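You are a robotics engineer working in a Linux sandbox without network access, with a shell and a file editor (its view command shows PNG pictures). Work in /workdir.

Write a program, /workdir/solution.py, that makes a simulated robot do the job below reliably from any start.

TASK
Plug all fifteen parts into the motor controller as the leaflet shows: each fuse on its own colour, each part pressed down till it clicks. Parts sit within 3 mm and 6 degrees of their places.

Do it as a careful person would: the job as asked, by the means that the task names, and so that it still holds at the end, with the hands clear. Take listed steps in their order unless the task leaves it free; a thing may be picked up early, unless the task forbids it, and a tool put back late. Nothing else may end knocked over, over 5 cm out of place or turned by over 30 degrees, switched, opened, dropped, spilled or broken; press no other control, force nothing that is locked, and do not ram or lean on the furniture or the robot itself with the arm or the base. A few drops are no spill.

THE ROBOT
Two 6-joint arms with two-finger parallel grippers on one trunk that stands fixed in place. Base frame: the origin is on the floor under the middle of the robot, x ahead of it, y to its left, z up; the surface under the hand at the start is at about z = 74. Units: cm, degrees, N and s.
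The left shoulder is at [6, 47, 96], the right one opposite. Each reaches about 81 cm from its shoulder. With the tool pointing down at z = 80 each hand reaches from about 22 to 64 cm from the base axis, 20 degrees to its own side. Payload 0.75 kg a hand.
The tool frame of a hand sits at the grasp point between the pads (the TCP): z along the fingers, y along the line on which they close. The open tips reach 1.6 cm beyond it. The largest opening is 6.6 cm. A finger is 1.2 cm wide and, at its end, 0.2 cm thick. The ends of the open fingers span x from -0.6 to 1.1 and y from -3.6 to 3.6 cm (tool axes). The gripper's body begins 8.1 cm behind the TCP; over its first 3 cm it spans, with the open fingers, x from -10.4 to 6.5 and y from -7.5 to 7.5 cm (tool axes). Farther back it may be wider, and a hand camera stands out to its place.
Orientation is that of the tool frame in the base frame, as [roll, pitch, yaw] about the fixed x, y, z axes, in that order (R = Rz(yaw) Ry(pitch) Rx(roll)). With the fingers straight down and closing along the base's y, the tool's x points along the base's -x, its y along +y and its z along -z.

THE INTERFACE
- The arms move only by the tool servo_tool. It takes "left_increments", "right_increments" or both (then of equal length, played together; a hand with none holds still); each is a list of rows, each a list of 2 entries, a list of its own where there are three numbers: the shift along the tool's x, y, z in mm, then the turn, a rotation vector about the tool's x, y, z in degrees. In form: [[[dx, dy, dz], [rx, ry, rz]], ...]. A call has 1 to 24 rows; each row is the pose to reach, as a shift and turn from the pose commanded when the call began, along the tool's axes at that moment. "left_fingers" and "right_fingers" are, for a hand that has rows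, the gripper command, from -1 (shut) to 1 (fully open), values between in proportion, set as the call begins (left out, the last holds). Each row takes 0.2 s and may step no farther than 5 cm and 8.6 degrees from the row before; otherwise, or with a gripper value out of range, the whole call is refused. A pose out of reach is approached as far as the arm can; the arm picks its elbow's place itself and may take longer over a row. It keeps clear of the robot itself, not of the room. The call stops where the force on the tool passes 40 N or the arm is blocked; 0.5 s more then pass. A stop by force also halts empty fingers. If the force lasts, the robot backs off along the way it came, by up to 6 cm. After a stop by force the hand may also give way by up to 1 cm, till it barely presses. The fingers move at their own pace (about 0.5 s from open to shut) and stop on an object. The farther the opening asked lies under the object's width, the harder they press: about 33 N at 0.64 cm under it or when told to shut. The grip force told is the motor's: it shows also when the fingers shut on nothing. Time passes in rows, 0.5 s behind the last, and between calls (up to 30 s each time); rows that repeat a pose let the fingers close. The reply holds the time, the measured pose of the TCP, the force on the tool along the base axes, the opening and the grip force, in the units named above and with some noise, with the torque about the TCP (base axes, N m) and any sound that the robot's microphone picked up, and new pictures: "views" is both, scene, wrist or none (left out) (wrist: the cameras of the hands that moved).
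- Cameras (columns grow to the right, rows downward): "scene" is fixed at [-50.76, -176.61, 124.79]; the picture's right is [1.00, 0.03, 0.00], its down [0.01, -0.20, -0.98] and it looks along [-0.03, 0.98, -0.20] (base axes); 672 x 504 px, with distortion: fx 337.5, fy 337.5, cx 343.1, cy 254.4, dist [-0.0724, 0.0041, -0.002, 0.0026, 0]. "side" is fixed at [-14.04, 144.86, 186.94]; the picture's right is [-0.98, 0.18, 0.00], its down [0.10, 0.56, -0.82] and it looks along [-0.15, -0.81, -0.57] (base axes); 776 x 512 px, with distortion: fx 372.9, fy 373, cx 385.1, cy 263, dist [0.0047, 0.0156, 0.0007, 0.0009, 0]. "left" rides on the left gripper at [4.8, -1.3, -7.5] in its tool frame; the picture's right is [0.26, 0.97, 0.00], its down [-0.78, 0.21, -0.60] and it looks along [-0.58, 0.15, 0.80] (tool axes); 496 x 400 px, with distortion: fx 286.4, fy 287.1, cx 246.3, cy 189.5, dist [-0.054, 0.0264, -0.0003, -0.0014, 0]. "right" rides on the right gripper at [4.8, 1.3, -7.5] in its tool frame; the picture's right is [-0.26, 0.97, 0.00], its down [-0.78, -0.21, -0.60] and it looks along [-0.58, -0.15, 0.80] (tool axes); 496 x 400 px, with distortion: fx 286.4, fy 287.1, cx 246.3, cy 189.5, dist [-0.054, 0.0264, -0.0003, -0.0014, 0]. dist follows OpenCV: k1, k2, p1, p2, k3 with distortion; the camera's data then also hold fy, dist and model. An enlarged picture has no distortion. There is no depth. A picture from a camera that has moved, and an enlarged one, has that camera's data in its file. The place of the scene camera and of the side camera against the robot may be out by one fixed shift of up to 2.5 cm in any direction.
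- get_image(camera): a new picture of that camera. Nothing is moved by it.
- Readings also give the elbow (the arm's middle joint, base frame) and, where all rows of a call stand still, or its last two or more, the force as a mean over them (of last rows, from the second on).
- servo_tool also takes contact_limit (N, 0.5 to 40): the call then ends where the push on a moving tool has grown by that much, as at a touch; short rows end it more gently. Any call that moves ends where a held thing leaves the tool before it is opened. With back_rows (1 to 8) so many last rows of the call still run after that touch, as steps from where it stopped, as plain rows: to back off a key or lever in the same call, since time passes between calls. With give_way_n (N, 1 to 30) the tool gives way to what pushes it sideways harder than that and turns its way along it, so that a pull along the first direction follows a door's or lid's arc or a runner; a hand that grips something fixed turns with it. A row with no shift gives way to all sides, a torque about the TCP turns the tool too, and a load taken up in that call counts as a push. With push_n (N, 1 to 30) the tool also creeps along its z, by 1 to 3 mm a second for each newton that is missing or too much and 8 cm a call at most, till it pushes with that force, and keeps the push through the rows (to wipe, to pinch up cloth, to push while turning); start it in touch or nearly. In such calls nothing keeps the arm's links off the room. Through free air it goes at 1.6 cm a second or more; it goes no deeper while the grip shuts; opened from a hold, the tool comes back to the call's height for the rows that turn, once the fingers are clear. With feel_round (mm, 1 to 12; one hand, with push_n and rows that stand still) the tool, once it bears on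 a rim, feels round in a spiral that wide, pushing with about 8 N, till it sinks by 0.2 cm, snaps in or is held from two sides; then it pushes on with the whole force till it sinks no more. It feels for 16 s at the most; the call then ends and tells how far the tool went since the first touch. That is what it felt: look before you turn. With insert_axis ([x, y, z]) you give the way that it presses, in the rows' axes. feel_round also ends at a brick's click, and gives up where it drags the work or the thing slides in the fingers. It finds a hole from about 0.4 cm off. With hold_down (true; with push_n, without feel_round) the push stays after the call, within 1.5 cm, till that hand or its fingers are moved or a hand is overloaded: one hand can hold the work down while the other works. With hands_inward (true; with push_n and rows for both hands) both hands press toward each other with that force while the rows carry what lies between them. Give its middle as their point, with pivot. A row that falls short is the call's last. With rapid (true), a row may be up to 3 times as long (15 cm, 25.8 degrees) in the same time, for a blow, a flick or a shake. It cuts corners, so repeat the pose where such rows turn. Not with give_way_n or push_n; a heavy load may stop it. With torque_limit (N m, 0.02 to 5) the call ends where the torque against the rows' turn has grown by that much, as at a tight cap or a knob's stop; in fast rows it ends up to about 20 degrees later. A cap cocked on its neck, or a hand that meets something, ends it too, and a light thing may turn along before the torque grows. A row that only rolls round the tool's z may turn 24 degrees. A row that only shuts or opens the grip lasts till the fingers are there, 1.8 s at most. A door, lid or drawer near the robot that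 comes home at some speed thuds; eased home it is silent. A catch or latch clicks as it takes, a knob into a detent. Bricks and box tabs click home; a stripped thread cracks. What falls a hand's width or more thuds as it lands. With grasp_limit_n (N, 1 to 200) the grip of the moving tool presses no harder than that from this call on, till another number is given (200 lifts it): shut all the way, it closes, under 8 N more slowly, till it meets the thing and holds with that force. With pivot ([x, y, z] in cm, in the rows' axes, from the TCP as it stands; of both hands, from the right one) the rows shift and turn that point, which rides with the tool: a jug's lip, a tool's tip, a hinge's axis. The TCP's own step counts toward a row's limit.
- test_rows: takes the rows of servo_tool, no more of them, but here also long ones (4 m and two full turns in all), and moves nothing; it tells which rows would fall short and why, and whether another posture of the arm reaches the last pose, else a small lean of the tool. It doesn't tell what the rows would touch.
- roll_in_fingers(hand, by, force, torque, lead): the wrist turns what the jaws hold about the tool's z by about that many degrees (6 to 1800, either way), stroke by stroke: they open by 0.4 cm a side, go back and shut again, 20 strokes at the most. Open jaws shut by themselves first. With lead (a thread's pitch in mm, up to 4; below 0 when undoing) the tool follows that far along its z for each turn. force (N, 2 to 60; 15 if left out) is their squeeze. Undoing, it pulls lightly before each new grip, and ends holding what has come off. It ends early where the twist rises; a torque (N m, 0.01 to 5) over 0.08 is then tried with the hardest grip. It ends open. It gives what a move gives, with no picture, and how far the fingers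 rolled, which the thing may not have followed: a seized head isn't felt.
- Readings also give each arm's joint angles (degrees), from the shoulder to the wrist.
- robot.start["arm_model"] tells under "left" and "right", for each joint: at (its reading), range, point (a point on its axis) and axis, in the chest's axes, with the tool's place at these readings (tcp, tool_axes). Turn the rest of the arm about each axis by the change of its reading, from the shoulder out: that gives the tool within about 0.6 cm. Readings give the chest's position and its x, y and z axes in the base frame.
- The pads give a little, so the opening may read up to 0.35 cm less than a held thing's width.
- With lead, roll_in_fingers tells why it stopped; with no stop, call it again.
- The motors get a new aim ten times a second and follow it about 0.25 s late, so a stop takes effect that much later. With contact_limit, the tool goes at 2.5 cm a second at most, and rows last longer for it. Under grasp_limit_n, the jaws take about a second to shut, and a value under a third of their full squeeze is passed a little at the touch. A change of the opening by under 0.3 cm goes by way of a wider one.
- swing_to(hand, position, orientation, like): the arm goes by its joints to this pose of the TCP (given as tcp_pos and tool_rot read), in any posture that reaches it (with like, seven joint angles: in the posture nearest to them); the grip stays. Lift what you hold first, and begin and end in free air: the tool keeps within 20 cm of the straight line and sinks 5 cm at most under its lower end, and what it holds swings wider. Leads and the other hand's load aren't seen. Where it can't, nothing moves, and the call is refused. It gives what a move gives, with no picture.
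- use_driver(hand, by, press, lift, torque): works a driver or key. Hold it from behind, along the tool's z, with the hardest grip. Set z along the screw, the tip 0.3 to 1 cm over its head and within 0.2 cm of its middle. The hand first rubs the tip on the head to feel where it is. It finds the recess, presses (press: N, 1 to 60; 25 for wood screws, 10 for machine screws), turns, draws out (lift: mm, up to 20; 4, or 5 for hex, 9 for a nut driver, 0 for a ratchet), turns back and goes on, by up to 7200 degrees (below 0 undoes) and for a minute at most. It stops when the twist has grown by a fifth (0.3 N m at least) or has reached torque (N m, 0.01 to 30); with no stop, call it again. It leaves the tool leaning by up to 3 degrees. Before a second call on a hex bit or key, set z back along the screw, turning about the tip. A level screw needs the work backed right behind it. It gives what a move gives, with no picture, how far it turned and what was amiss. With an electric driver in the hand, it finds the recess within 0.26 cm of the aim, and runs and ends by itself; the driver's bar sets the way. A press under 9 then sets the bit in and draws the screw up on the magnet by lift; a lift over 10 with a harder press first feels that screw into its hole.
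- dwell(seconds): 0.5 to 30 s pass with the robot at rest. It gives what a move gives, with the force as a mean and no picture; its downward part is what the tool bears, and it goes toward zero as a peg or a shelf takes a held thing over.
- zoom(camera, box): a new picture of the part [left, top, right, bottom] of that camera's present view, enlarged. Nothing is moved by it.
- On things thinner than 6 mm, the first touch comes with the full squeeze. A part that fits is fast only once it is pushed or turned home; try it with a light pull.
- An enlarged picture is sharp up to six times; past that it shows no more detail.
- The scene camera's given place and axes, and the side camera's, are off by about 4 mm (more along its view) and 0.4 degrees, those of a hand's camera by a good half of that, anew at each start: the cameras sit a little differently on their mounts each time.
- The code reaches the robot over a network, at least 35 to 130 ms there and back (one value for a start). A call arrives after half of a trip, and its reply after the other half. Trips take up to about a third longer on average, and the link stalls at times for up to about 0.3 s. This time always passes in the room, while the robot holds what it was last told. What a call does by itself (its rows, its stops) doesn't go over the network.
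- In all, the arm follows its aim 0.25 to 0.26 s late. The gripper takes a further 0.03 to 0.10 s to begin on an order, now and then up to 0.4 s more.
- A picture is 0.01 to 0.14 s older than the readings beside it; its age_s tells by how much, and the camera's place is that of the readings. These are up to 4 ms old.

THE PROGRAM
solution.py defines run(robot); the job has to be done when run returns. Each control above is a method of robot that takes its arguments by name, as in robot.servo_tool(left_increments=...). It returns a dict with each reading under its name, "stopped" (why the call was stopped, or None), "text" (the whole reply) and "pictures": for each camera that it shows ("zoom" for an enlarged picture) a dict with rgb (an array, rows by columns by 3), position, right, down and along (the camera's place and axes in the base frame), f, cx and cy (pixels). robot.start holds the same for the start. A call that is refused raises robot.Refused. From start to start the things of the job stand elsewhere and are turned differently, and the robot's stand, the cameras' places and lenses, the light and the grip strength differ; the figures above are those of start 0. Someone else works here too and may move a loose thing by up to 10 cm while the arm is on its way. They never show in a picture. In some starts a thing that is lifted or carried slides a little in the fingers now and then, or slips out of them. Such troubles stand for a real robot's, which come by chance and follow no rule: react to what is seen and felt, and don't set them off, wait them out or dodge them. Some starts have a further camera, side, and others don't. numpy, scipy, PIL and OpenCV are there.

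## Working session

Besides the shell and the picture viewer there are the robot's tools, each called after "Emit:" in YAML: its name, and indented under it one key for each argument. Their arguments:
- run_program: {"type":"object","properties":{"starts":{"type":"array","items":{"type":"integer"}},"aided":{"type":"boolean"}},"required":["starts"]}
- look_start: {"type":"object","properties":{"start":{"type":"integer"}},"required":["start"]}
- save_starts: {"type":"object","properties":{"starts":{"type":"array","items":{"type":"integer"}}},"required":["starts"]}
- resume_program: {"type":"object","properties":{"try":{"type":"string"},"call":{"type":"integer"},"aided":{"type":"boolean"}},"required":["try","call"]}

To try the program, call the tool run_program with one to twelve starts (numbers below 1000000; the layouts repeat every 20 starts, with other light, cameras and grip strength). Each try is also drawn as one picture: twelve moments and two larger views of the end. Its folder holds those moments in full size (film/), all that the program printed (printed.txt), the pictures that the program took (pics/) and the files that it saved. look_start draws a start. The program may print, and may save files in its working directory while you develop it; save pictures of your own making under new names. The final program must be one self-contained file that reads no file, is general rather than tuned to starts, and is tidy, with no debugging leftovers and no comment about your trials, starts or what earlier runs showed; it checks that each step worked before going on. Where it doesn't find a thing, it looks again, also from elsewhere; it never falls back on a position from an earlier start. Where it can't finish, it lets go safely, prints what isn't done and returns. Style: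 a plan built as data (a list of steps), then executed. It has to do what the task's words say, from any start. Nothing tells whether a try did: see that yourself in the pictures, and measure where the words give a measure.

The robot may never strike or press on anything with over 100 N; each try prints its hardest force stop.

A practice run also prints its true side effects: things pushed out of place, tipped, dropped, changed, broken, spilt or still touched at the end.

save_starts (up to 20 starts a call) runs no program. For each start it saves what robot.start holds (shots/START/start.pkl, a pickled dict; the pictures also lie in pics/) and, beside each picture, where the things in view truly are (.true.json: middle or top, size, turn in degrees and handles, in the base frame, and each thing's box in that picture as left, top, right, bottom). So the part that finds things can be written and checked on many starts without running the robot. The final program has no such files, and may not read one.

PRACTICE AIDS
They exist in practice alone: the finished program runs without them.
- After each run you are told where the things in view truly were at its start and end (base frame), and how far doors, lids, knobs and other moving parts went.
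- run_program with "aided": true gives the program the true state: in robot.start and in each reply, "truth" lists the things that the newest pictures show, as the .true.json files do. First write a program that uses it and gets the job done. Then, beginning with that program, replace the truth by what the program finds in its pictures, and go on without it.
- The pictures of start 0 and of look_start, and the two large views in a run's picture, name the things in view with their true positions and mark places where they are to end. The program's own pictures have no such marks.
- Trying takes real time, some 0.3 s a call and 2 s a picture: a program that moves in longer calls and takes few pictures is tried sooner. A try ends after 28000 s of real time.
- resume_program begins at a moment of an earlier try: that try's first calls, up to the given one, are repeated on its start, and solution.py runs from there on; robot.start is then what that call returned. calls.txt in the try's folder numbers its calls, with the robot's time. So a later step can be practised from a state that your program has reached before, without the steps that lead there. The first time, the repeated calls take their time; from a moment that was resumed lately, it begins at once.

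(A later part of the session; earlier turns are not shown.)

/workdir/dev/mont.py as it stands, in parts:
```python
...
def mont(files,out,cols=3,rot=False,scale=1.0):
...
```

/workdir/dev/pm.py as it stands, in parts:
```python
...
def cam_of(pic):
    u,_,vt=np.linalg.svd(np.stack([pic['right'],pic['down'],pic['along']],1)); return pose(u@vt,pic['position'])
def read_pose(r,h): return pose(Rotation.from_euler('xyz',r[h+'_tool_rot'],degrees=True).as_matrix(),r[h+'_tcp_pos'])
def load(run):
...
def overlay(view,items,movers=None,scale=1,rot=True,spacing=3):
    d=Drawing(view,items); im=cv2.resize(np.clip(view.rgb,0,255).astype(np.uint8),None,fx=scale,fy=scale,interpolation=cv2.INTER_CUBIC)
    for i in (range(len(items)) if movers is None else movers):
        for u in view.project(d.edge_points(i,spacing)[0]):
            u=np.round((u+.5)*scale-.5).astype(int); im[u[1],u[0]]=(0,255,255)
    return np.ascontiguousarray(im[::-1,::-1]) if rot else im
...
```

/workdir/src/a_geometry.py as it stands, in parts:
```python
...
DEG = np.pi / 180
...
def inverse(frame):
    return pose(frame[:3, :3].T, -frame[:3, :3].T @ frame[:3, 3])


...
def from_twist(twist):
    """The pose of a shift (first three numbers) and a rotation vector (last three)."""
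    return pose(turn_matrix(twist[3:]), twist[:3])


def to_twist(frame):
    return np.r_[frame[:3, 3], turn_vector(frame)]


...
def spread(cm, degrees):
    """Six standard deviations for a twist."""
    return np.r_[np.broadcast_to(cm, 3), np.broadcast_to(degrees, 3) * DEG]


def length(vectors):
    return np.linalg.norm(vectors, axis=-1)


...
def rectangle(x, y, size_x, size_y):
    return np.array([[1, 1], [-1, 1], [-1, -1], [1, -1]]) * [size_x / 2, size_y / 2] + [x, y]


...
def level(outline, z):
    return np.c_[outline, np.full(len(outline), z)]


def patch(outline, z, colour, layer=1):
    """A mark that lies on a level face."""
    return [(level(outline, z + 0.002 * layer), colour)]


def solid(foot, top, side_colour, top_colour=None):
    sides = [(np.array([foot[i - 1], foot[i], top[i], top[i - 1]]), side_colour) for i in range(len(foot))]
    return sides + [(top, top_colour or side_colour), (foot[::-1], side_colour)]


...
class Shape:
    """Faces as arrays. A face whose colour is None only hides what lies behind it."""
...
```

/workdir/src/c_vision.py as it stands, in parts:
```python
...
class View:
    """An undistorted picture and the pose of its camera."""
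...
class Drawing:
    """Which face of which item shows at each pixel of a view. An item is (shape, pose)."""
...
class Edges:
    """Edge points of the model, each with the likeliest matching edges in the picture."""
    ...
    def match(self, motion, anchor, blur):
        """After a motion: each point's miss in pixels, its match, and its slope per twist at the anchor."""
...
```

```bash
cd /workdir && cat dev/pm.py && cat dev/armk.py && cat dev/base0.py && cat dev/kin.py && cat dev/mont.py
```

```text
# parametric model for measuring the kit (development only)
import sys,pickle,json,os
exec(open('/workdir/src/a_geometry.py').read()); exec(open('/workdir/src/c_vision.py').read())
P0=dict(pcbx=17,pcby=25,matz=-1.2,alz=-.8,alx=17,aly=25,
 rowm=5.8,rowd=.3,rowp=-5.1,c1=9.4,c2=5.1,c3=.8,rowr=5.8,r1=-4.5,r2=-9.4,rowf=.4,f1=-3.7,f2=-6.8,f3=-9.9,yp=8.4,yd=.8,rowk=-4.8,k1=-4.8,k2=-9.8,
 mx=1.0,my=2.1,mh=.9,mix=.6,miy=1.7, h=.9,
 dgap=.6,dw=.55,dl1=2.3,dl2=1.8,wall=.2, pgap=.9,pl1=4.5,pl2=3.4, sgap=1.0,sl1=2.9,sl2=1.9,
 rgap=.65,rw=.6,rl=1.8, fw=.6,fl=1.9,fsx=.5,fsl=.55, fpx=2.3,fpy=1.9,
 ex=1.3,eh=.8,sd=.6,sh=2.2,
 padx=1.0,padl=20,padw=15,padyl=21.5,padyr=-21.5,padz=-.2)
COL=dict(pcb=(50,105,58),mat=(135,158,168),pink=(228,150,152),pinks=(150,95,98),al=(170,165,155),als=(170,165,155),blk=(22,21,20),blkt=(46,44,41),slot=(12,12,11),
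 grn=(58,112,42),grnt=(100,178,82),hole=(22,52,20),red=(115,24,20),redt=(185,48,42),rslot=(50,12,10),pr=(200,40,38),pb=(55,110,195),py=(220,180,35),wood=(200,155,100),enc=(85,95,70),enct=(180,168,152),sh=(150,145,130),sht=(205,195,180))
def board_faces(P,C=COL):
    p=type('P',(),P); F=prism(rectangle(0,0,p.pcbx,p.pcby),-.16,0,C['hole'],C['pcb'])+prism(rectangle(0,0,p.alx,p.aly),p.matz,p.alz,None,None)
    def sock(x,y,sx,sy,cs='blk',ct='blkt',ch='slot'):
        return prism(rectangle(x,y,sx,sy),0,p.h,C[cs],C[ct])+patch(rectangle(x,y,sx-2*p.wall,sy-2*p.wall),p.h,C[ch])
    for y in (p.c1,p.c2,p.c3):
        F+=prism(rectangle(p.rowm,y,p.mx,p.my),0,p.mh,C['grn'],C['grnt'])+patch(rectangle(p.rowm,y,p.mix,p.miy),p.mh,C['hole'])
        F+=sock(p.rowd+p.dgap,y,p.dw,p.dl1,'red','redt','rslot')+sock(p.rowd-p.dgap,y,p.dw,p.dl2)
    F+=sock(p.rowp+p.pgap,p.yp,p.dw,p.pl1)+sock(p.rowp-p.pgap,p.yp,p.dw,p.pl2)+sock(p.rowp+p.sgap,p.yd,p.dw,p.sl1)+sock(p.rowp-p.sgap,p.yd,p.dw,p.sl2)
    for y in (p.r1,p.r2):
        for s in (1,-1): F+=sock(p.rowr,y+s*p.rgap,p.rl,p.rw)
    for y,c in ((p.f1,'pr'),(p.f2,'pb'),(p.f3,'py')):
        F+=patch(rectangle(p.rowf,y,p.fpx,p.fpy),0,C[c])+prism(rectangle(p.rowf,y,p.fl,p.fw),0,p.h,C['blk'],C['blkt'])
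        for s in (1,-1): F+=patch(rectangle(p.rowf+s*p.fsx,y,p.fsl,p.fw-2*p.wall),p.h,C['slot'])
    for y in (p.k1,p.k2):
        F+=prism(rectangle(p.rowk,y,p.ex,p.ex),0,p.eh,None,C['enct'])+prism(circle(p.rowk,y,p.sd,12),p.eh,p.sh,C['sh'],C['sht'])
    return F
def ground_faces(P,C=COL):
    p=type('P',(),P); F=prism(rectangle(1,0,30,60),p.matz-1,p.matz,None,C['mat'])
    for y in (p.padyl,p.padyr): F+=prism(rectangle(p.padx,y,p.padl,p.padw),p.matz,p.padz,C['pinks'],C['pink'])
    return F
def finger_mask(opening):
    F=[]
    for s in (1,-1):
        def sec(x0,x1,y0,y1,z): return level(rectangle((x0+x1)/2,s*(opening/2+(y0+y1)/2),x1-x0,y1-y0),z)
        F+=solid(sec(-2.5,3.2,-.25,2.9,-5.5),sec(-.85,.85,-.25,.45,1.85),None)
    return Shape(F)
def cam_of(pic):
    u,_,vt=np.linalg.svd(np.stack([pic['right'],pic['down'],pic['along']],1)); return pose(u@vt,pic['position'])
def read_pose(r,h): return pose(Rotation.from_euler('xyz',r[h+'_tool_rot'],degrees=True).as_matrix(),r[h+'_tcp_pos'])
def load(run):
    L=pickle.load(open(f'/workdir/runs/{run}/log.pkl','rb')); out=[]; last=None
    for i,(n,k,r) in enumerate(L):
        if 'left_tcp_pos' in r: last=r; new=True
        if n=='zoom':
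            pic=r['pictures']['zoom']; v=View(pic,cam_of(pic)); h=k['camera']
            if new or out[-1]['hand']!=h: out.append(dict(views=[],hand=h,read=last,camread=v.camera.copy(),tool=read_pose(last,h),opening=last[h+'_opening'],i=i+1,run=run)); new=False
            out[-1]['views'].append(v)
    return out
def overlay(view,items,movers=None,scale=1,rot=True,spacing=3):
    d=Drawing(view,items); im=cv2.resize(np.clip(view.rgb,0,255).astype(np.uint8),None,fx=scale,fy=scale,interpolation=cv2.INTER_CUBIC)
    for i in (range(len(items)) if movers is None else movers):
        for u in view.project(d.edge_points(i,spacing)[0]):
            u=np.round((u+.5)*scale-.5).astype(int); im[u[1],u[0]]=(0,255,255)
    return np.ascontiguousarray(im[::-1,::-1]) if rot else im
BOARD0=shift(55,-.5,76.36)
sys.path.insert(0,'/workdir/dev')
from mont import mont
np.set_printoptions(precision=2,suppress=True,linewidth=170)
P0.update(sh=1.7,k2=-9.5,f1=-3.6,f3=-10.0,padw=14.5,padl=20.5,padyl=21.8,padyr=-21.8,
  foot=-.95, tx=1.2,ty=2.1,tz0=.85,tz1=2.45, rx=2.1,ry=2.7,rz0=.8,rz1=1.1,rz2=4.2,rbx=2.1,rby=2.7,
  vx=1.6,vy=2.1,vz0=1.05,vz1=1.2,vhx=1.0,vhy=1.1,vhz=2.25,vhcx=0.,vrx=.65,vrw=.25,vrl=1.9, ux=1.9,uy=.5,uz0=.8,uz1=2.0,
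  qx=2.2,qy=4.9,qz0=1.05,qz1=1.2,qsx=1.7,qsy=2.6,qsc=-.8,qsz=1.8,qux=.9,quy=.75,quc=2.05,quz=1.5,qcy=1.15,qcw=.5,qpc=0.,
  sx=2.6,sy=4.6,sz0=1.05,sz1=1.2,sbx=1.9,sby=4.2,sbz=2.0,sbc=0.,stx=1.7,sty=4.0, kd=1.95,kz=1.55,kc=1.4)
COL.update(plug=(62,115,48),plugt=(100,165,85),ora=(175,95,20),orat=(235,135,25),pur=(60,22,80),purt=(90,35,125),hs=(140,125,125),hst=(150,140,135),
  fred=(150,25,25),fredt=(200,45,45),fblue=(35,65,135),fbluet=(60,105,190),fyellow=(170,125,20),fyellowt=(220,180,45),blu=(15,40,95),blut=(25,65,150),tin=(130,125,125),tint=(175,165,155),
  dred=(115,25,25),dredt=(170,40,38),wht=(170,160,150),whtt=(215,205,190),scr=(38,35,33),kn=(28,24,24),knt=(48,44,44),cap=(185,180,175))
PARTS=[('processor',49,-24.25),('display',63,24.5),('driver',56,26.9),('driver',56,21.6),('driver',56,16.3),('plug',63,-17.3),('plug',63,-22.6),('plug',63,-27.9),('relay',49,25),('relay',49,17.5),('red',56,-22.6),('blue',56,-27.9),('yellow',56,-17.3),('knob',63,17),('knob',49,-17.3)]
def part_faces(kind,P,C=COL):
    p=type('P',(),P); R=rectangle
    if kind=='plug': return prism(R(0,0,p.tx,p.ty),p.tz0,p.tz1,C['plug'],C['plugt'])
    if kind=='relay': return prism(R(0,0,p.rbx,p.rby),p.rz0,p.rz1,C['blk'])+prism(R(0,0,p.rx,p.ry),p.rz1,p.rz2,C['ora'],C['orat'])
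    if kind=='driver': return prism(R(0,0,p.vx-.1,p.vy-.3),.75,p.vz0,None)+prism(R(0,0,p.vx,p.vy),p.vz0,p.vz1,C['pur'],C['purt'])+prism(R(p.vhcx,0,p.vhx,p.vhy),p.vz1,p.vhz,C['hs'],C['hst'])+patch(R(p.vrx,0,p.vrw,p.vrl),p.vz1,C['redt'])
    if kind in('red','blue','yellow'): return prism(R(0,0,p.ux,p.uy),p.uz0,p.uz1,C['f'+kind],C['f'+kind+'t'])
    if kind=='processor': return prism(R(0,0,p.qx-.1,p.qy-1),.75,p.qz0,None)+prism(R(0,p.qpc,p.qx,p.qy),p.qz0,p.qz1,C['blu'],C['blut'])+prism(R(0,p.qsc,p.qsx,p.qsy),p.qz1,p.qsz,C['tin'],C['tint'])+prism(R(0,p.quc,p.qux,p.quy),p.qz1,p.quz,C['tin'],C['tint'])+patch(R(0,p.qcy,p.qcw,p.qcw),p.qz1+.05,C['scr'])
    if kind=='display': return prism(R(0,0,p.sx-.3,p.sy-2),.75,p.sz0,None)+prism(R(0,0,p.sx,p.sy),p.sz0,p.sz1,C['dred'],C['dredt'])+prism(R(p.sbc,0,p.sbx,p.sby),p.sz1,p.sbz,C['wht'],C['whtt'])+patch(R(p.sbc,0,p.stx,p.sty),p.sbz,C['scr'])
    if kind=='knob': return prism(circle(0,0,p.kd,16),0,p.kz,C['kn'],C['knt'])+patch(circle(0,0,p.kc,16),p.kz,C['cap'])
def all_faces(P,C=COL):
    F=board_faces(P,C)+ground_faces(P,C)
    for k,x,y in PARTS:
        F+=[(c+[x-55,y+.5,P['padz'] if k=='knob' else P['foot']],col) for c,col in part_faces(k,P,C)]
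    return F
def ba(build,P,free,shots,extra,sched,camprior=None,show=True):
    # shots: dicts with views, cam (pose in the model's frame)
    P=dict(P); Pi=dict(P)
    for reach,blurs in sched:
        A=Shape(build(P)); D=np.stack([(Shape(build({**P,k:P[k]+.01})).points-A.points)/.01 for k in free],-1)
        E=[]
        for j,s in enumerate(shots):
            for v in s['views']:
                v.camera=s['cam']; d=Drawing(v,[(A,np.eye(4))]+extra(s)); e=Edges(d,[0],reach,4)
                if len(e.points)<3: continue
                a,b=d.source,A.next[d.source]; t=(length(e.points-A.points[a])/length(A.points[b]-A.points[a]))[:,None,None]
                E.append((j,e,D[a]*(1-t)+D[b]*t,e.points.copy()))
        n=len(free); x=np.zeros(n); M=[np.eye(4) for s in shots]
        for blur in blurs:
            H=np.diag(np.r_[np.full(n,1/.2**2),np.tile(1/spread(1,5)**2,len(shots))]); g=np.zeros(len(H)); g[:n]=-(x+[P[k]-Pi[k] for k in free])/.2**2; sc=np.zeros((len(shots),3))
            for j,e,Dp,p0 in E:
                e.points=p0+Dp@x; m,w,sl=e.match(M[j],np.eye(4),blur)
                J=np.c_[np.einsum('nc,nck->nk',sl[:,:3],Dp),sl]; ix=np.r_[:n,n+6*j:n+6*j+6]; W=J.T*(w*e.weights/blur**2)
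                H[np.ix_(ix,ix)]+=W@J; g[ix]+=W@m; sc[j]+=[w@e.weights,e.weights.sum(),(w*m*m)@e.weights]
            st=np.linalg.solve(H,g); x+=st[:n]; M=[from_twist(st[n+6*j:n+6*j+6])@M[j] for j in range(len(shots))]
        for k,d in zip(free,x): P[k]+=d
        for s,m,c in zip(shots,M,sc): s['cam']=inverse(m)@s['cam']; s['score']=c[0]/(c[1]+1e-9); s['rms']=np.sqrt(c[2]/(c[0]+1e-9))
    sd=np.sqrt(np.diag(np.linalg.inv(H)))[:n]
    if show: print(' '.join(f'{k}={P[k]:.3f}'+('?' if s>.03 else '') for k,s in zip(free,sd)))
    return P
def fingers_of(s): return [(finger_mask(s['opening']),s['cam']@inverse(s['camread'])@s['tool'])]
def locate(s,A,cam,vs,reaches):
    for v in vs: v.camera=cam
    s['cam']=cam
    f=align([(v,[(A,np.eye(4))]+fingers_of(s)) for v in vs],[0],cam,spread(.3,5),reaches); return inverse(f.motion)@cam,f.score*min(1,f.points/100)
import numpy as np
from scipy.spatial.transform import Rotation as Rot
def mat(R=np.eye(3),p=(0,0,0)):
    T=np.eye(4); T[:3,:3]=R; T[:3,3]=p; return T
def read_pose(r,h): return mat(Rot.from_euler('xyz',r[h+'_tool_rot'],degrees=True).as_matrix(),r[h+'_tcp_pos'])
IDX=[0,1,3,4,5,6]
class Kin:
    def __init__(s,start,h):
        m=start['arm_model'][h]; s.at=np.radians(m['at'])[IDX]; s.P=np.array(m['point'])[IDX]+[0,0,96]; s.A=np.array(m['axis'])[IDX]; s.A/=np.linalg.norm(s.A,axis=1)[:,None]
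        s.T=mat(Rot.from_matrix(np.array(m['tool_axes']).T).as_matrix(),np.array(m['tcp'])+[0,0,96])
    def fk(s,q,jac=False):
        G=np.eye(4); ax=[];pt=[]
        for a,p,d in zip(s.A,s.P,q-s.at):
            ax.append(G[:3,:3]@a); pt.append(G[:3,:3]@p+G[:3,3])
            R=Rot.from_rotvec(a*d).as_matrix(); G=G@mat(R,p-R@p)
        T=G@s.T
        if not jac: return T
        ax=np.array(ax); return T,np.vstack([np.cross(ax,T[:3,3]-np.array(pt)).T,ax.T])
    def ik(s,T,q):
        q=q.copy()
        for i in range(20):
            U,J=s.fk(q,True); e=np.r_[T[:3,3]-U[:3,3],Rot.from_matrix(T[:3,:3]@U[:3,:3].T).as_rotvec()]
            q+=np.linalg.solve(J,e)
            if abs(e).max()<1e-7: break
        return q
import numpy as np, pickle, time, os
from scipy.spatial.transform import Rotation as Rot
DOWN = Rot.from_euler('xyz',[180,0,180],degrees=True).as_matrix()
LOG=[]
class Bot:
    def __init__(s, robot):
        s.r=robot; s.last=robot.start; s.n=0
    def call(s, name, **k):
        t0=time.time()
        rep=getattr(s.r,name)(**k)
        s.n+=1
        if 'left_tcp_pos' in rep: s.last=rep
        LOG.append((name,k,rep))
        return rep
    def pose(s,h):
        return np.array(s.last[h+'_tcp_pos'],float), Rot.from_euler('xyz',s.last[h+'_tool_rot'],degrees=True).as_matrix()
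    def rows(s,h,dp,dR,step=3.0,astep=6.0):
        p,R=s.pose(h)
        d=R.T@np.asarray(dp,float)*10; rv=R.T@Rot.from_matrix(dR).as_rotvec(degrees=True)
        n=int(max(1,np.ceil(np.linalg.norm(d)/10/step),np.ceil(np.linalg.norm(rv)/astep)))
        return [[list(map(float,d*i/n)),list(map(float,rv*i/n))] for i in range(1,n+1)]
    def goto(s,h,p1,R1=DOWN,it=2,**k):
        for i in range(it):
            while True:
                p,R=s.pose(h)
                rows=s.rows(h,np.array(p1)-p,R1@R.T)
                more=len(rows)>22
                rows=rows[:22]; rows+= [rows[-1]]*2
                rep=s.call('servo_tool',**{h+'_increments':rows},**k)
                s.show(h,rep)
                if not more or rep['stopped']: break
        return rep
    def show(s,h,rep,tag=''):
        print(s.n,tag,h,'t',rep['t'],rep[h+'_tcp_pos'],rep[h+'_tool_rot'],'F',rep[h+'_wrist_force'],'op',rep[h+'_opening'],rep[h+'_grip_force'],rep['stopped'] or '', rep.get('sound',''))
def dump():
    pickle.dump(LOG,open('log.pkl','wb'))
def RR(roll=0,pitch=0,yaw=0):
    return Rot.from_euler('xyz',[roll,pitch,yaw],degrees=True).as_matrix()@DOWN
def ori(tilt,yaw,spin=0):
    return Rot.from_euler('z',yaw,degrees=True).as_matrix()@Rot.from_euler('y',-tilt,degrees=True).as_matrix()@DOWN@Rot.from_euler('z',spin,degrees=True).as_matrix()
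import numpy as np
from scipy.spatial.transform import Rotation as Rot
DOWN = Rot.from_euler('xyz',[180,0,180],degrees=True).as_matrix()
SH={'left':np.array([6,47,96.]),'right':np.array([6,-47,96.])}
L1,L2,L3=30.58,30.0,19.97
def ori(tilt,yaw,spin=0):
    return Rot.from_euler('z',yaw,degrees=True).as_matrix()@Rot.from_euler('y',-tilt,degrees=True).as_matrix()@DOWN@Rot.from_euler('z',spin,degrees=True).as_matrix()
def ik(h,p,R):
    w=np.array(p)-R[:,2]*L3-SH[h]
    r=np.hypot(w[0],w[1]); d=np.linalg.norm(w)
    if d>L1+L2: return 99,0,d
    elbow=180-np.degrees(np.arccos((L1**2+L2**2-d*d)/(2*L1*L2)))
    elev=np.degrees(np.arctan2(w[2],r)+np.arccos((L1**2+d*d-L2**2)/(2*L1*d)))
    return 78.8-elev,elbow,d
if __name__=='__main__':
    print(ik('left',[49.61, 1.8, 100.03],Rot.from_euler('xyz',[180.0, 24.5, 170.0],degrees=True).as_matrix()))
    print(ik('left',[49.99, 3.01, 102.01],Rot.from_euler('xyz',[179.7, 35.0, 169.6],degrees=True).as_matrix()))
    for h,p,t,y in [('right',[44,-3,88],0,10),('right',[46,-8,84],0,10),('right',[51,-8,83],10,10),('right',[56,-8,82],25,10),('right',[50,0,83],30,10),('right',[50,5,83],35,40),('right',[57,2,83],45,40),('left',[44,4,88],0,-10),('left',[47,7,83],0,-10),('left',[53,7,83],15,-10),('left',[58,7,83],30,-10),('left',[50,0,83],30,-10),('left',[52,-3,83],40,-50)]:
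        print(h,p,t,y,np.round(ik(h,p,ori(t,y)),1))
import sys
from PIL import Image, ImageDraw
def mont(files,out,cols=3,rot=False,scale=1.0):
    ims=[Image.open(f).convert('RGB') if isinstance(f,str) else Image.fromarray(f) for f in files]
    if rot: ims=[i.rotate(180) for i in ims]
    if scale!=1: ims=[i.resize((int(i.width*scale),int(i.height*scale)),Image.LANCZOS) for i in ims]
    w=max(i.width for i in ims);h=max(i.height for i in ims)
    W=Image.new('RGB',(w*min(cols,len(ims)),h*((len(ims)+cols-1)//cols)))
    for k,i in enumerate(ims):
        if isinstance(files[k],str): ImageDraw.Draw(i).text((3,3),files[k].split('/')[-1],fill=(255,255,0))
        W.paste(i,(k%cols*w,k//cols*h))
    W.save(out)
if __name__=='__main__':
    a=sys.argv[1:]
    rot='-r' in a
    a=[x for x in a if x!='-r']
    mont(a[2:],'/tmp/m.png',int(a[0]),rot,float(a[1]))
```

```bash
cd /workdir && ls runs/004_start1/pics | grep png | tr '\n' ' '; echo; ls runs/005_start1/pics | grep png | tr '\n' ' '; echo; python3 -c "
exec(open('dev/pm.py').read())
for run in ('004_start1','005_start1'):
    for s in load(run): print(run,s['i'],s['hand'],len(s['views']),[round(v.f) for v in s['views']],s['tool'][:3,3],s['opening'])
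"
```

```text
000_left.png 000_right.png 000_scene.png 000_side.png 006_zoom.png 007_zoom.png 011_zoom.png 012_zoom.png 015_zoom.png 016_zoom.png 020_zoom.png 021_zoom.png 024_zoom.png 025_zoom.png 029_zoom.png 030_zoom.png 033_zoom.png 034_zoom.png 038_zoom.png 039_zoom.png 044_zoom.png 045_zoom.png 048_zoom.png 049_zoom.png 053_zoom.png 054_zoom.png 057_zoom.png 058_zoom.png 062_zoom.png 063_zoom.png 066_zoom.png 067_zoom.png 
000_left.png 000_right.png 000_scene.png 000_side.png 005_zoom.png 006_zoom.png 008_zoom.png 009_zoom.png 011_zoom.png 012_zoom.png 015_zoom.png 016_zoom.png 018_zoom.png 019_zoom.png 022_zoom.png 023_zoom.png 025_zoom.png 026_zoom.png 028_zoom.png 029_zoom.png 032_zoom.png 033_zoom.png 035_zoom.png 036_zoom.png 039_zoom.png 040_zoom.png 042_zoom.png 043_zoom.png 050_zoom.png 051_zoom.png 053_zoom.png 054_zoom.png 056_zoom.png 057_zoom.png 060_zoom.png 061_zoom.png 063_zoom.png 064_zoom.png 067_zoom.png 068_zoom.png 070_zoom.png 071_zoom.png 073_zoom.png 074_zoom.png 077_zoom.png 078_zoom.png 080_zoom.png 081_zoom.png 084_zoom.png 085_zoom.png 087_zoom.png 088_zoom.png 
004_start1 5 right 2 [275, 700] [43.87 -3.21 86.27] 6.59
004_start1 9 right 2 [275, 700] [45.95 -7.95 84.26] 6.59
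004_start1 13 right 2 [275, 700] [51.17 -7.83 83.25] 6.59
004_start1 17 right 2 [275, 700] [55.91 -7.93 81.67] 6.59
004_start1 21 right 2 [275, 700] [50.11  0.08 83.12] 6.59
004_start1 25 right 2 [275, 700] [49.95  4.82 82.96] 6.59
004_start1 29 right 2 [275, 700] [57.05  2.05 82.61] 6.59
004_start1 33 right 2 [275, 700] [58.02 -8.08 96.02] 6.59
004_start1 38 left 2 [275, 700] [44.14  4.11 87.98] 6.59
004_start1 42 left 2 [275, 700] [46.83  6.95 82.75] 6.59
004_start1 46 left 2 [275, 700] [52.9   7.22 82.46] 6.59
004_start1 50 left 2 [275, 700] [57.95  6.92 83.25] 6.59
004_start1 54 left 2 [275, 700] [50.17 -0.06 83.15] 6.59
004_start1 58 left 2 [275, 700] [51.71 -2.83 81.94] 6.59
005_start1 4 left 2 [275, 579] [ 49.8   25.37 109.98] 6.59
005_start1 7 left 2 [275, 579] [ 49.85  25.26 110.06] 3.3
005_start1 10 left 2 [275, 579] [ 49.84  25.26 110.  ] 1.99
005_start1 13 left 2 [275, 579] [ 49.85  25.25 110.01] 0.0
005_start1 16 left 2 [275, 579] [ 49.86  25.24 110.02] 6.59
005_start1 19 left 2 [275, 580] [43.93 19.27 92.12] 6.59
005_start1 22 left 2 [275, 580] [50.33 21.6  84.79] 6.59
005_start1 25 left 2 [275, 580] [56.76 21.18 83.5 ] 6.59
005_start1 28 left 2 [275, 580] [61.97 21.65 84.03] 6.59
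005_start1 31 left 2 [275, 580] [49.97 24.42 84.28] 6.59
005_start1 34 left 2 [275, 580] [56.1  19.87 86.14] 6.59
005_start1 37 left 2 [275, 580] [44.11 20.67 82.31] 6.59
005_start1 43 right 2 [275, 579] [ 49.93 -25.54 109.87] 6.59
005_start1 46 right 2 [275, 579] [ 50.01 -25.41 109.98] 3.3
005_start1 49 right 2 [275, 579] [ 50.02 -25.4  109.97] 1.99
005_start1 52 right 2 [275, 579] [ 50.04 -25.39 109.96] 0.0
005_start1 55 right 2 [275, 579] [ 50.04 -25.39 109.97] 6.57
005_start1 58 right 2 [275, 580] [ 44.07 -20.22  91.88] 6.57
005_start1 61 right 2 [275, 580] [ 50.1  -22.47  85.  ] 6.57
005_start1 64 right 2 [275, 580] [ 56.74 -22.39  83.57] 6.57
005_start1 67 right 2 [275, 580] [ 61.97 -22.23  84.25] 6.57
005_start1 70 right 2 [275, 580] [ 50.05 -25.86  84.21] 6.57
005_start1 73 right 2 [275, 580] [ 56.12 -20.6   86.05] 6.57
005_start1 76 right 2 [275, 580] [ 43.88 -21.5   82.33] 6.57
```

View /workdir/start0/pics/000_right.png

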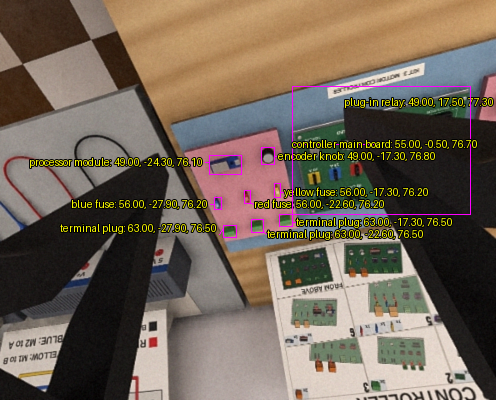

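```bash
cd /workdir/runs/005_start1/pics && python3 /workdir/dev/mont.py -r 4 1 005_zoom.png 008_zoom.png 011_zoom.png 015_zoom.png 006_zoom.png 009_zoom.png 012_zoom.png 016_zoom.png 050_zoom.png 053_zoom.png 056_zoom.png 060_zoom.png
```

```text
(no output)
```

View /tmp/m.png

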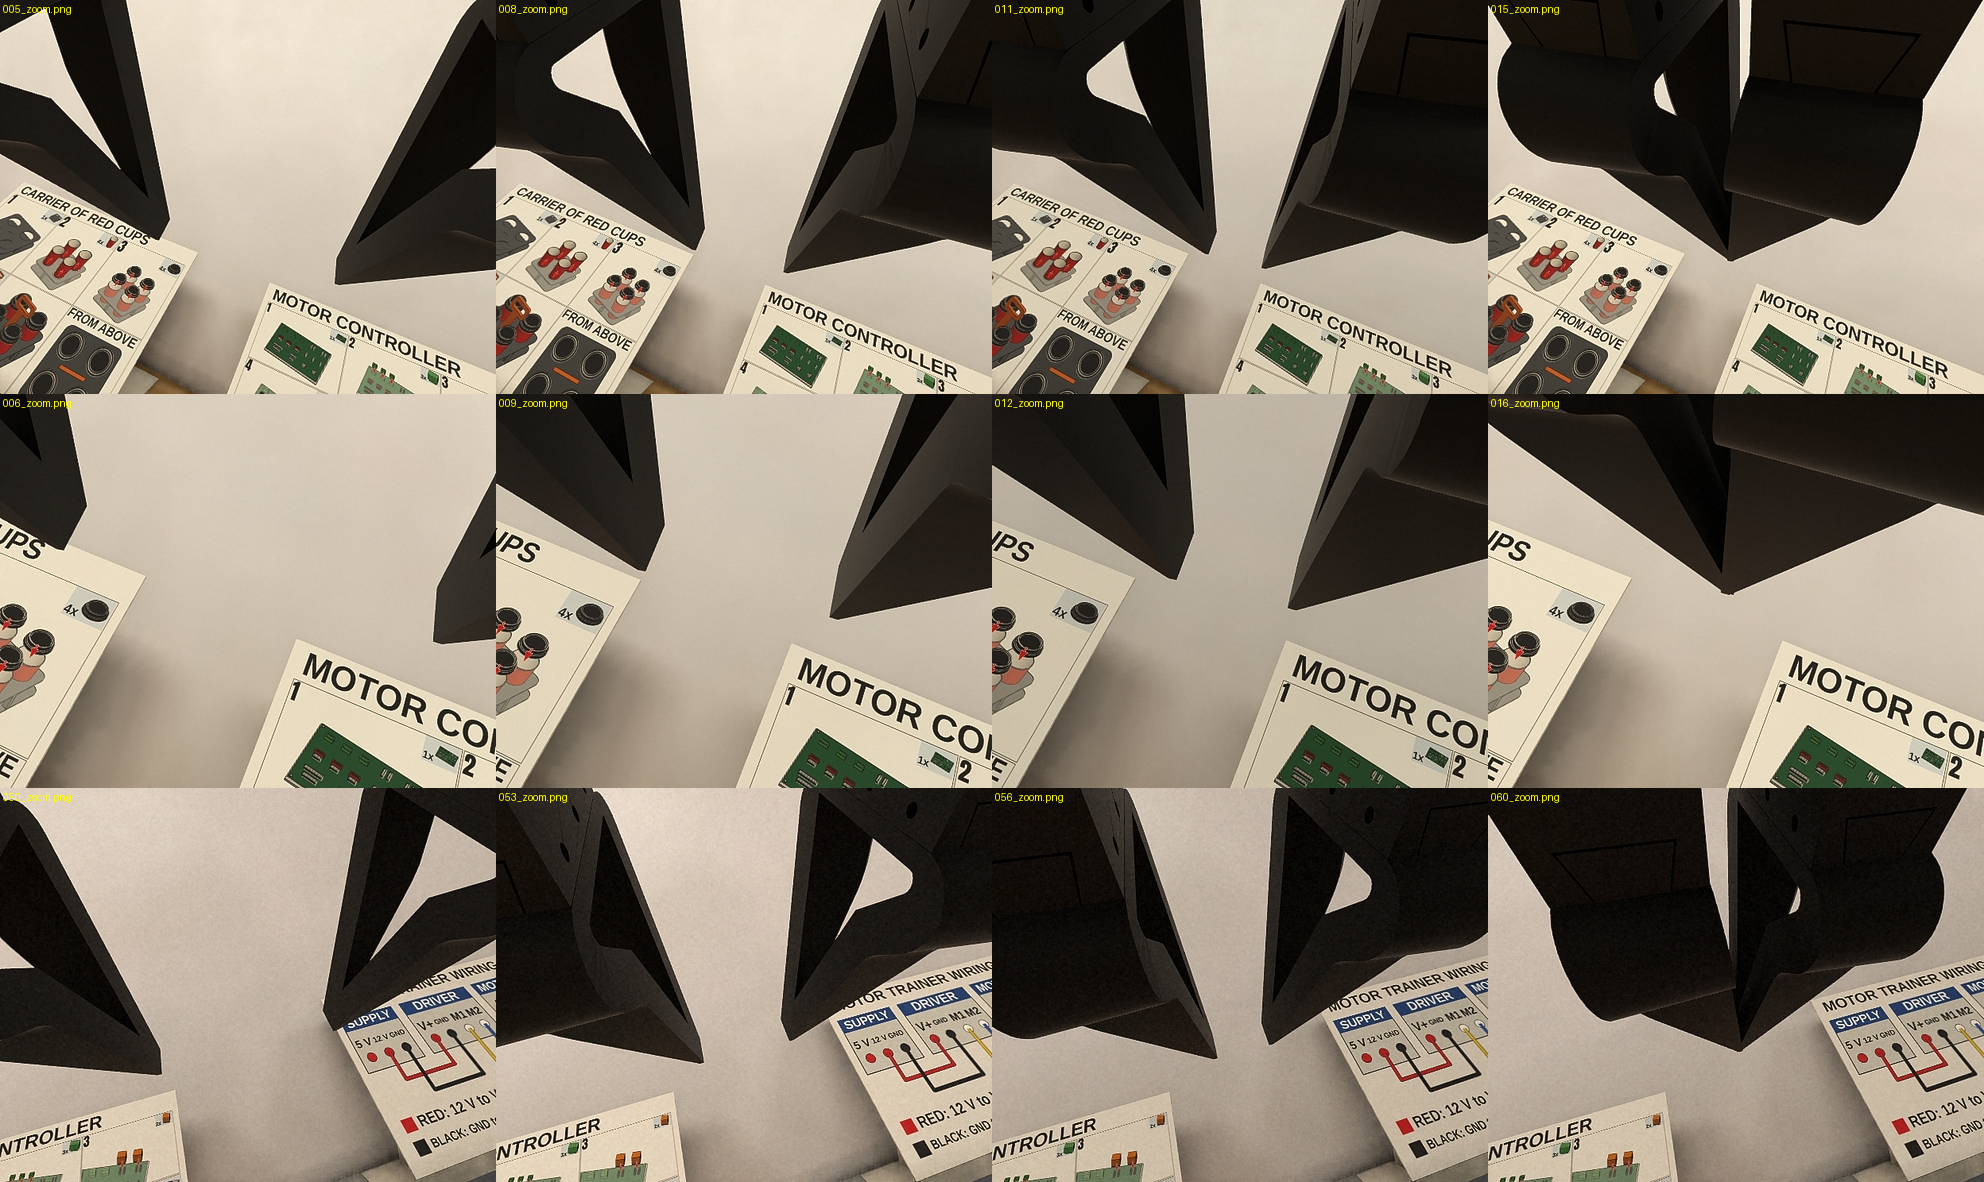

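```bash
cd /workdir && cat > dev/fing.py <<'EOF'
exec(open('/workdir/dev/pm.py').read())
F0=dict(x0=-.5,x1=.62,y0=.08,y1=.2,X0=-1.4,X1=2.2,Y0=.3,Y1=2.3)
def tips(P,opening):
    p=type('P',(),P); F=[]
    for s in (1,-1):
        def sec(x0,x1,y0,y1,z): return level(rectangle((x0+x1)/2,s*(opening/2+(y0+y1)/2),x1-x0,y1-y0),z)
        F+=solid(sec(p.X0,p.X1,p.Y0,p.Y1,-4.4),sec(p.x0,p.x1,p.y0,p.y1,1.6),(25,24,22))
    return F
def knuckles(opening):
    F=[]
    prof=np.array([(-1.6,-4.3),(1.7,-3.5),(2.5,-4.1),(2.8,-4.9),(2.5,-5.7),(1.2,-7.2),(-1.7,-9)])
    for s in (1,-1):
        a,b=sorted((s*(opening/2+.2),s*(opening/2+2.55)))
        F+=solid(np.insert(prof,1,a,1),np.insert(prof,1,b,1),None)
    return F
def undist(pic):
    K=np.array([[pic['f'],0,pic['cx']],[0,pic['fy'],pic['cy']],[0,0,1]]); K2=K.copy(); K2[1,1]=K2[0,0]
    return dict(pic,rgb=cv2.undistort(pic['rgb'],K,np.array(pic['dist']),None,K2))
BACK=Shape(patch(rectangle(0,0,400,400)[::-1],60,(170,170,170)))
if __name__=='__main__':
    S=load('005_start1'); cams=[]
    for h,ss in (('left',S[0:4]),('right',S[12:16])):
        cams.append(dict(h=h,cam0=inverse(ss[0]['tool'])@ss[0]['camread'],views=[(v,s['opening']) for s in ss for v in s['views']]))
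    for n in range(20):
        if n==1: continue
        st=pickle.load(open(f'shots/{n}/start.pkl','rb'))
        for h in ('left','right'):
            pic=undist(st['pictures'][h]); cams.append(dict(h=h,cam0=inverse(read_pose(st,h))@cam_of(pic),views=[(View(pic,None),st[h+'_opening'])]))
    for c in cams: c['cam']=c['cam0'].copy()
    P=dict(F0); free=list(P); n=len(free)
    for reach,blurs in [(24,[14,10,7,5,3,2]),(12,[6,4,3,2,1.5,1]),(6,[3,2,1,1]),(4,[1,1,1])]:
        E=[]
        for j,c in enumerate(cams):
            for v,op in c['views']:
                if reach>20 and v.f>400: continue
                A=Shape(tips(P,op)); D=np.stack([(Shape(tips({**P,k:P[k]+.01},op)).points-A.points)/.01 for k in free],-1)
                v.camera=c['cam']; d=Drawing(v,[(A,np.eye(4)),(Shape(knuckles(op)),np.eye(4)),(BACK,c['cam'])]); e=Edges(d,[0],reach,4)
                a,b=d.source,A.next[d.source]; t=(length(e.points-A.points[a])/length(A.points[b]-A.points[a]))[:,None,None]
                E.append((j,e,D[a]*(1-t)+D[b]*t,e.points.copy()))
        x=np.zeros(n); M=[np.eye(4) for c in cams]
        for blur in blurs:
            H=np.zeros((n+6*len(cams),)*2); g=np.zeros(len(H)); H[:n,:n]=np.eye(n)/.3**2; g[:n]=-(x+[P[k]-F0[k] for k in free])/.3**2; sc=np.zeros((len(cams),3))
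            for j,c in enumerate(cams):
                pr=np.diag(1/spread(.15,.2)**2)*10; ix=slice(n+6*j,n+6*j+6); H[ix,ix]+=pr
                g[ix]-=pr@to_twist(inverse(c['cam'])@M[j]@c['cam0'])
            for j,e,Dp,p0 in E:
                C=cams[j]['cam']; e.points=p0+Dp@x; m,w,sl=e.match(M[j],C,blur)
                J=np.c_[np.einsum('nc,nck->nk',sl[:,:3]@C[:3,:3].T,Dp),sl]; ix=np.r_[:n,n+6*j:n+6*j+6]; W=J.T*(w*e.weights/blur**2)
                H[np.ix_(ix,ix)]+=W@J; g[ix]+=W@m; sc[j]+=[w@e.weights,e.weights.sum(),(w*m*m)@e.weights]
            st=np.linalg.solve(H,g); x+=st[:n]; M=[c['cam']@from_twist(st[n+6*j:n+6*j+6])@inverse(c['cam'])@M[j] for j,c in enumerate(cams)]
        for k,d in zip(free,x): P[k]+=d
        for c,m,s in zip(cams,M,sc): c['cam']=inverse(m)@c['cam']; c['score']=s[0]/s[1]; c['rms']=np.sqrt(s[2]/s[0])
        print({k:round(v,3) for k,v in P.items()})
    for c in cams:
        t=to_twist(inverse(c['cam0'])@c['cam']); t[3:]/=DEG; u=to_twist(c['cam']); u[3:]/=DEG
        print(c['h'],t,u,round(c['score'],2),round(c['rms'],2))
    ims=[]
    for c in cams[:2]+cams[2:6]:
        for v,op in c['views'][::2]:
            v.camera=c['cam']; items=[(Shape(tips(P,op)),np.eye(4)),(Shape([(f,(90,0,0)) for f,_ in knuckles(op)]),np.eye(4)),(BACK,c['cam'])]
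            ims.append(overlay(v,items,[0,1]))
    mont(ims,'/tmp/m.png',4)
EOF
python3 dev/fing.py
```

```text
{'x0': np.float64(-0.15), 'x1': np.float64(0.912), 'y0': np.float64(-0.025), 'y1': np.float64(0.108), 'X0': np.float64(-2.15), 'X1': np.float64(2.101), 'Y0': np.float64(0.525), 'Y1': np.float64(2.792)}
{'x0': np.float64(-0.115), 'x1': np.float64(0.891), 'y0': np.float64(-0.02), 'y1': np.float64(0.109), 'X0': np.float64(-2.196), 'X1': np.float64(2.14), 'Y0': np.float64(0.543), 'Y1': np.float64(2.577)}
{'x0': np.float64(-0.114), 'x1': np.float64(0.894), 'y0': np.float64(-0.019), 'y1': np.float64(0.103), 'X0': np.float64(-2.186), 'X1': np.float64(2.138), 'Y0': np.float64(0.54), 'Y1': np.float64(2.591)}
{'x0': np.float64(-0.114), 'x1': np.float64(0.894), 'y0': np.float64(-0.019), 'y1': np.float64(0.105), 'X0': np.float64(-2.185), 'X1': np.float64(2.137), 'Y0': np.float64(0.539), 'Y1': np.float64(2.593)}
left [-0.03 -0.17 -0.13  0.25 -0.19 -0.23] [  4.96  -1.34  -7.52 -30.72 -23.98  72.37] 0.92 0.71
right [-0.11  0.09 -0.52  0.18  0.09  0.27] [  5.08   1.16  -7.82 -25.65 -33.13 101.09] 0.92 0.73
left [-0.15  0.03 -0.41  0.01  0.   -0.14] [  4.95  -1.48  -7.85 -31.08 -24.05  72.31] 0.86 0.4
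right [-0.31 -0.08 -0.09  0.   -0.1  -0.02] [  4.93   1.14  -7.42 -25.5  -33.47 100.9 ] 0.92 0.27
left [-0.18  0.07 -0.    0.04  0.   -0.17] [  4.69  -1.47  -7.54 -31.13 -24.01  72.35] 0.85 0.27
right [-0.2   0.06 -0.42 -0.06 -0.09 -0.11] [  4.88   1.13  -7.76 -25.69 -33.52 100.76] 0.83 0.43
left [ 0.37  0.17  0.22 -0.06  0.16 -0.13] [  4.6   -0.84  -7.42 -31.19 -23.89  72.21] 0.78 0.41
right [ 0.15 -0.   -0.35  0.01  0.02  0.22] [  5.02   1.34  -7.67 -25.72 -33.25 100.99] 0.88 0.38
left [ 0.2   0.08 -0.    0.    0.07  0.  ] [  4.77  -1.03  -7.54 -31.16 -23.91  72.43] 0.67 0.29
right [ 0.03  0.09  0.67 -0.02 -0.01  0.25] [  4.41   1.16  -6.93 -25.7  -33.28 101.02] 0.76 0.53
left [ 0.38 -0.26  0.17  0.04  0.11  0.1 ] [  5.01  -0.93  -7.19 -31.19 -23.86  72.51] 0.76 0.48
right [ 0.21  0.08  0.1  -0.01  0.03  0.02] [  4.49   1.37  -7.37 -25.64 -33.35 100.89] 0.94 0.23
left [-0.02  0.09 -0.01 -0.02  0.01 -0.04] [  4.7   -1.26  -7.57 -31.29 -24.01  72.45] 0.81 0.26
right [-0.04 -0.1   0.15 -0.05 -0.01 -0.12] [  4.68   1.28  -7.29 -25.79 -33.4  100.75] 0.95 0.27
left [-0.13  0.03 -0.02 -0.04 -0.03 -0.12] [  4.71  -1.36  -7.51 -31.2  -24.04  72.41] 0.92 0.25
right [ 0.04 -0.21  0.37  0.08 -0.01  0.05] [  4.74   1.17  -7.   -25.74 -33.27 100.96] 0.86 0.33
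left [-0.04 -0.07 -0.17  0.03  0.01 -0.11] [  4.91  -1.38  -7.58 -31.25 -23.91  72.34] 0.9 0.29
right [-0.28 -0.15 -0.19  0.04 -0.06 -0.03] [  4.94   1.05  -7.46 -25.69 -33.36 100.86] 0.92 0.29
left [-0.11  0.09 -0.2  -0.03  0.   -0.18] [  4.8   -1.39  -7.72 -31.1  -23.97  72.31] 0.82 0.34
right [-0.19  0.22 -0.26 -0.12 -0.03 -0.07] [  4.7    1.17  -7.75 -25.72 -33.47 100.73] 0.86 0.38
left [ 0.11 -0.15 -0.07  0.03  0.07  0.05] [  4.94  -1.18  -7.45 -31.18 -24.02  72.42] 0.9 0.27
right [ 0.11  0.13  0.24 -0.01  0.05 -0.04] [  4.66   1.25  -7.22 -25.81 -33.53 100.72] 0.97 0.24
left [-0.   -0.04 -0.61 -0.02  0.06 -0.1 ] [  5.14  -1.38  -7.97 -31.06 -24.1   72.39] 0.85 0.44
right [-0.27  0.36  0.12 -0.1  -0.02 -0.06] [  4.64   1.    -7.51 -25.56 -33.57 100.86] 0.94 0.27
left [ 0.09 -0.08  0.4  -0.    0.05  0.07] [  4.61  -1.14  -7.14 -31.13 -24.08  72.45] 0.87 0.29
right [-0.14 -0.08 -0.01  0.04 -0.06  0.07] [  4.86   1.23  -7.37 -25.6  -33.56 100.84] 0.81 0.29
left [ 0.01  0.03 -0.16 -0.02  0.03 -0.1 ] [  4.84  -1.26  -7.66 -31.21 -23.98  72.38] 0.77 0.28
right [ 0.08 -0.11  0.02  0.04 -0.03  0.03] [  4.66   1.33  -7.3  -25.6  -33.31 100.91] 0.66 0.5
left [ 0.35  0.18  0.29 -0.06  0.15 -0.08] [  4.54  -0.86  -7.38 -31.25 -23.85  72.26] 0.81 0.32
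right [ 0.07  0.2  -0.07 -0.05 -0.01 -0.13] [  4.72   1.36  -7.56 -25.65 -33.31 100.67] 0.91 0.27
left [-0.13  0.26 -0.51 -0.1  -0.   -0.07] [  4.85  -1.42  -8.03 -31.1  -24.09  72.41] 0.72 0.51
right [ 0.08  0.21  0.   -0.05  0.05  0.08] [  4.71   1.31  -7.55 -25.73 -33.48 100.91] 0.9 0.31
left [0.28 0.04 0.1  0.01 0.11 0.03] [  4.74  -0.99  -7.43 -31.2  -23.92  72.31] 0.8 0.28
right [ 0.03  0.03  0.1  -0.01  0.01  0.27] [  4.8    1.29  -7.36 -25.76 -33.4  100.9 ] 0.81 0.44
left [ 0.13  0.    0.34 -0.01  0.02  0.01] [  4.59  -1.12  -7.23 -31.2  -23.95  72.42] 0.87 0.22
right [-0.09  0.04  0.11  0.03 -0.03  0.09] [  4.57   1.21  -7.32 -25.7  -33.42 100.92] 0.89 0.27
left [-0.16  0.12 -0.11 -0.03 -0.02 -0.05] [  4.7   -1.4   -7.65 -31.1  -24.01  72.38] 0.79 0.3
right [-0.24 -0.11 -0.16  0.01 -0.09  0.12] [  4.96   1.19  -7.49 -25.62 -33.51 100.85] 0.9 0.21
left [ 0.14  0.03  0.16 -0.02  0.04 -0.01] [  4.7   -1.1   -7.4  -31.3  -23.93  72.38] 0.76 0.35
right [ 0.06  0.25 -0.03 -0.06  0.02 -0.11] [  4.53   1.38  -7.58 -25.85 -33.44 100.71] 0.94 0.28
```

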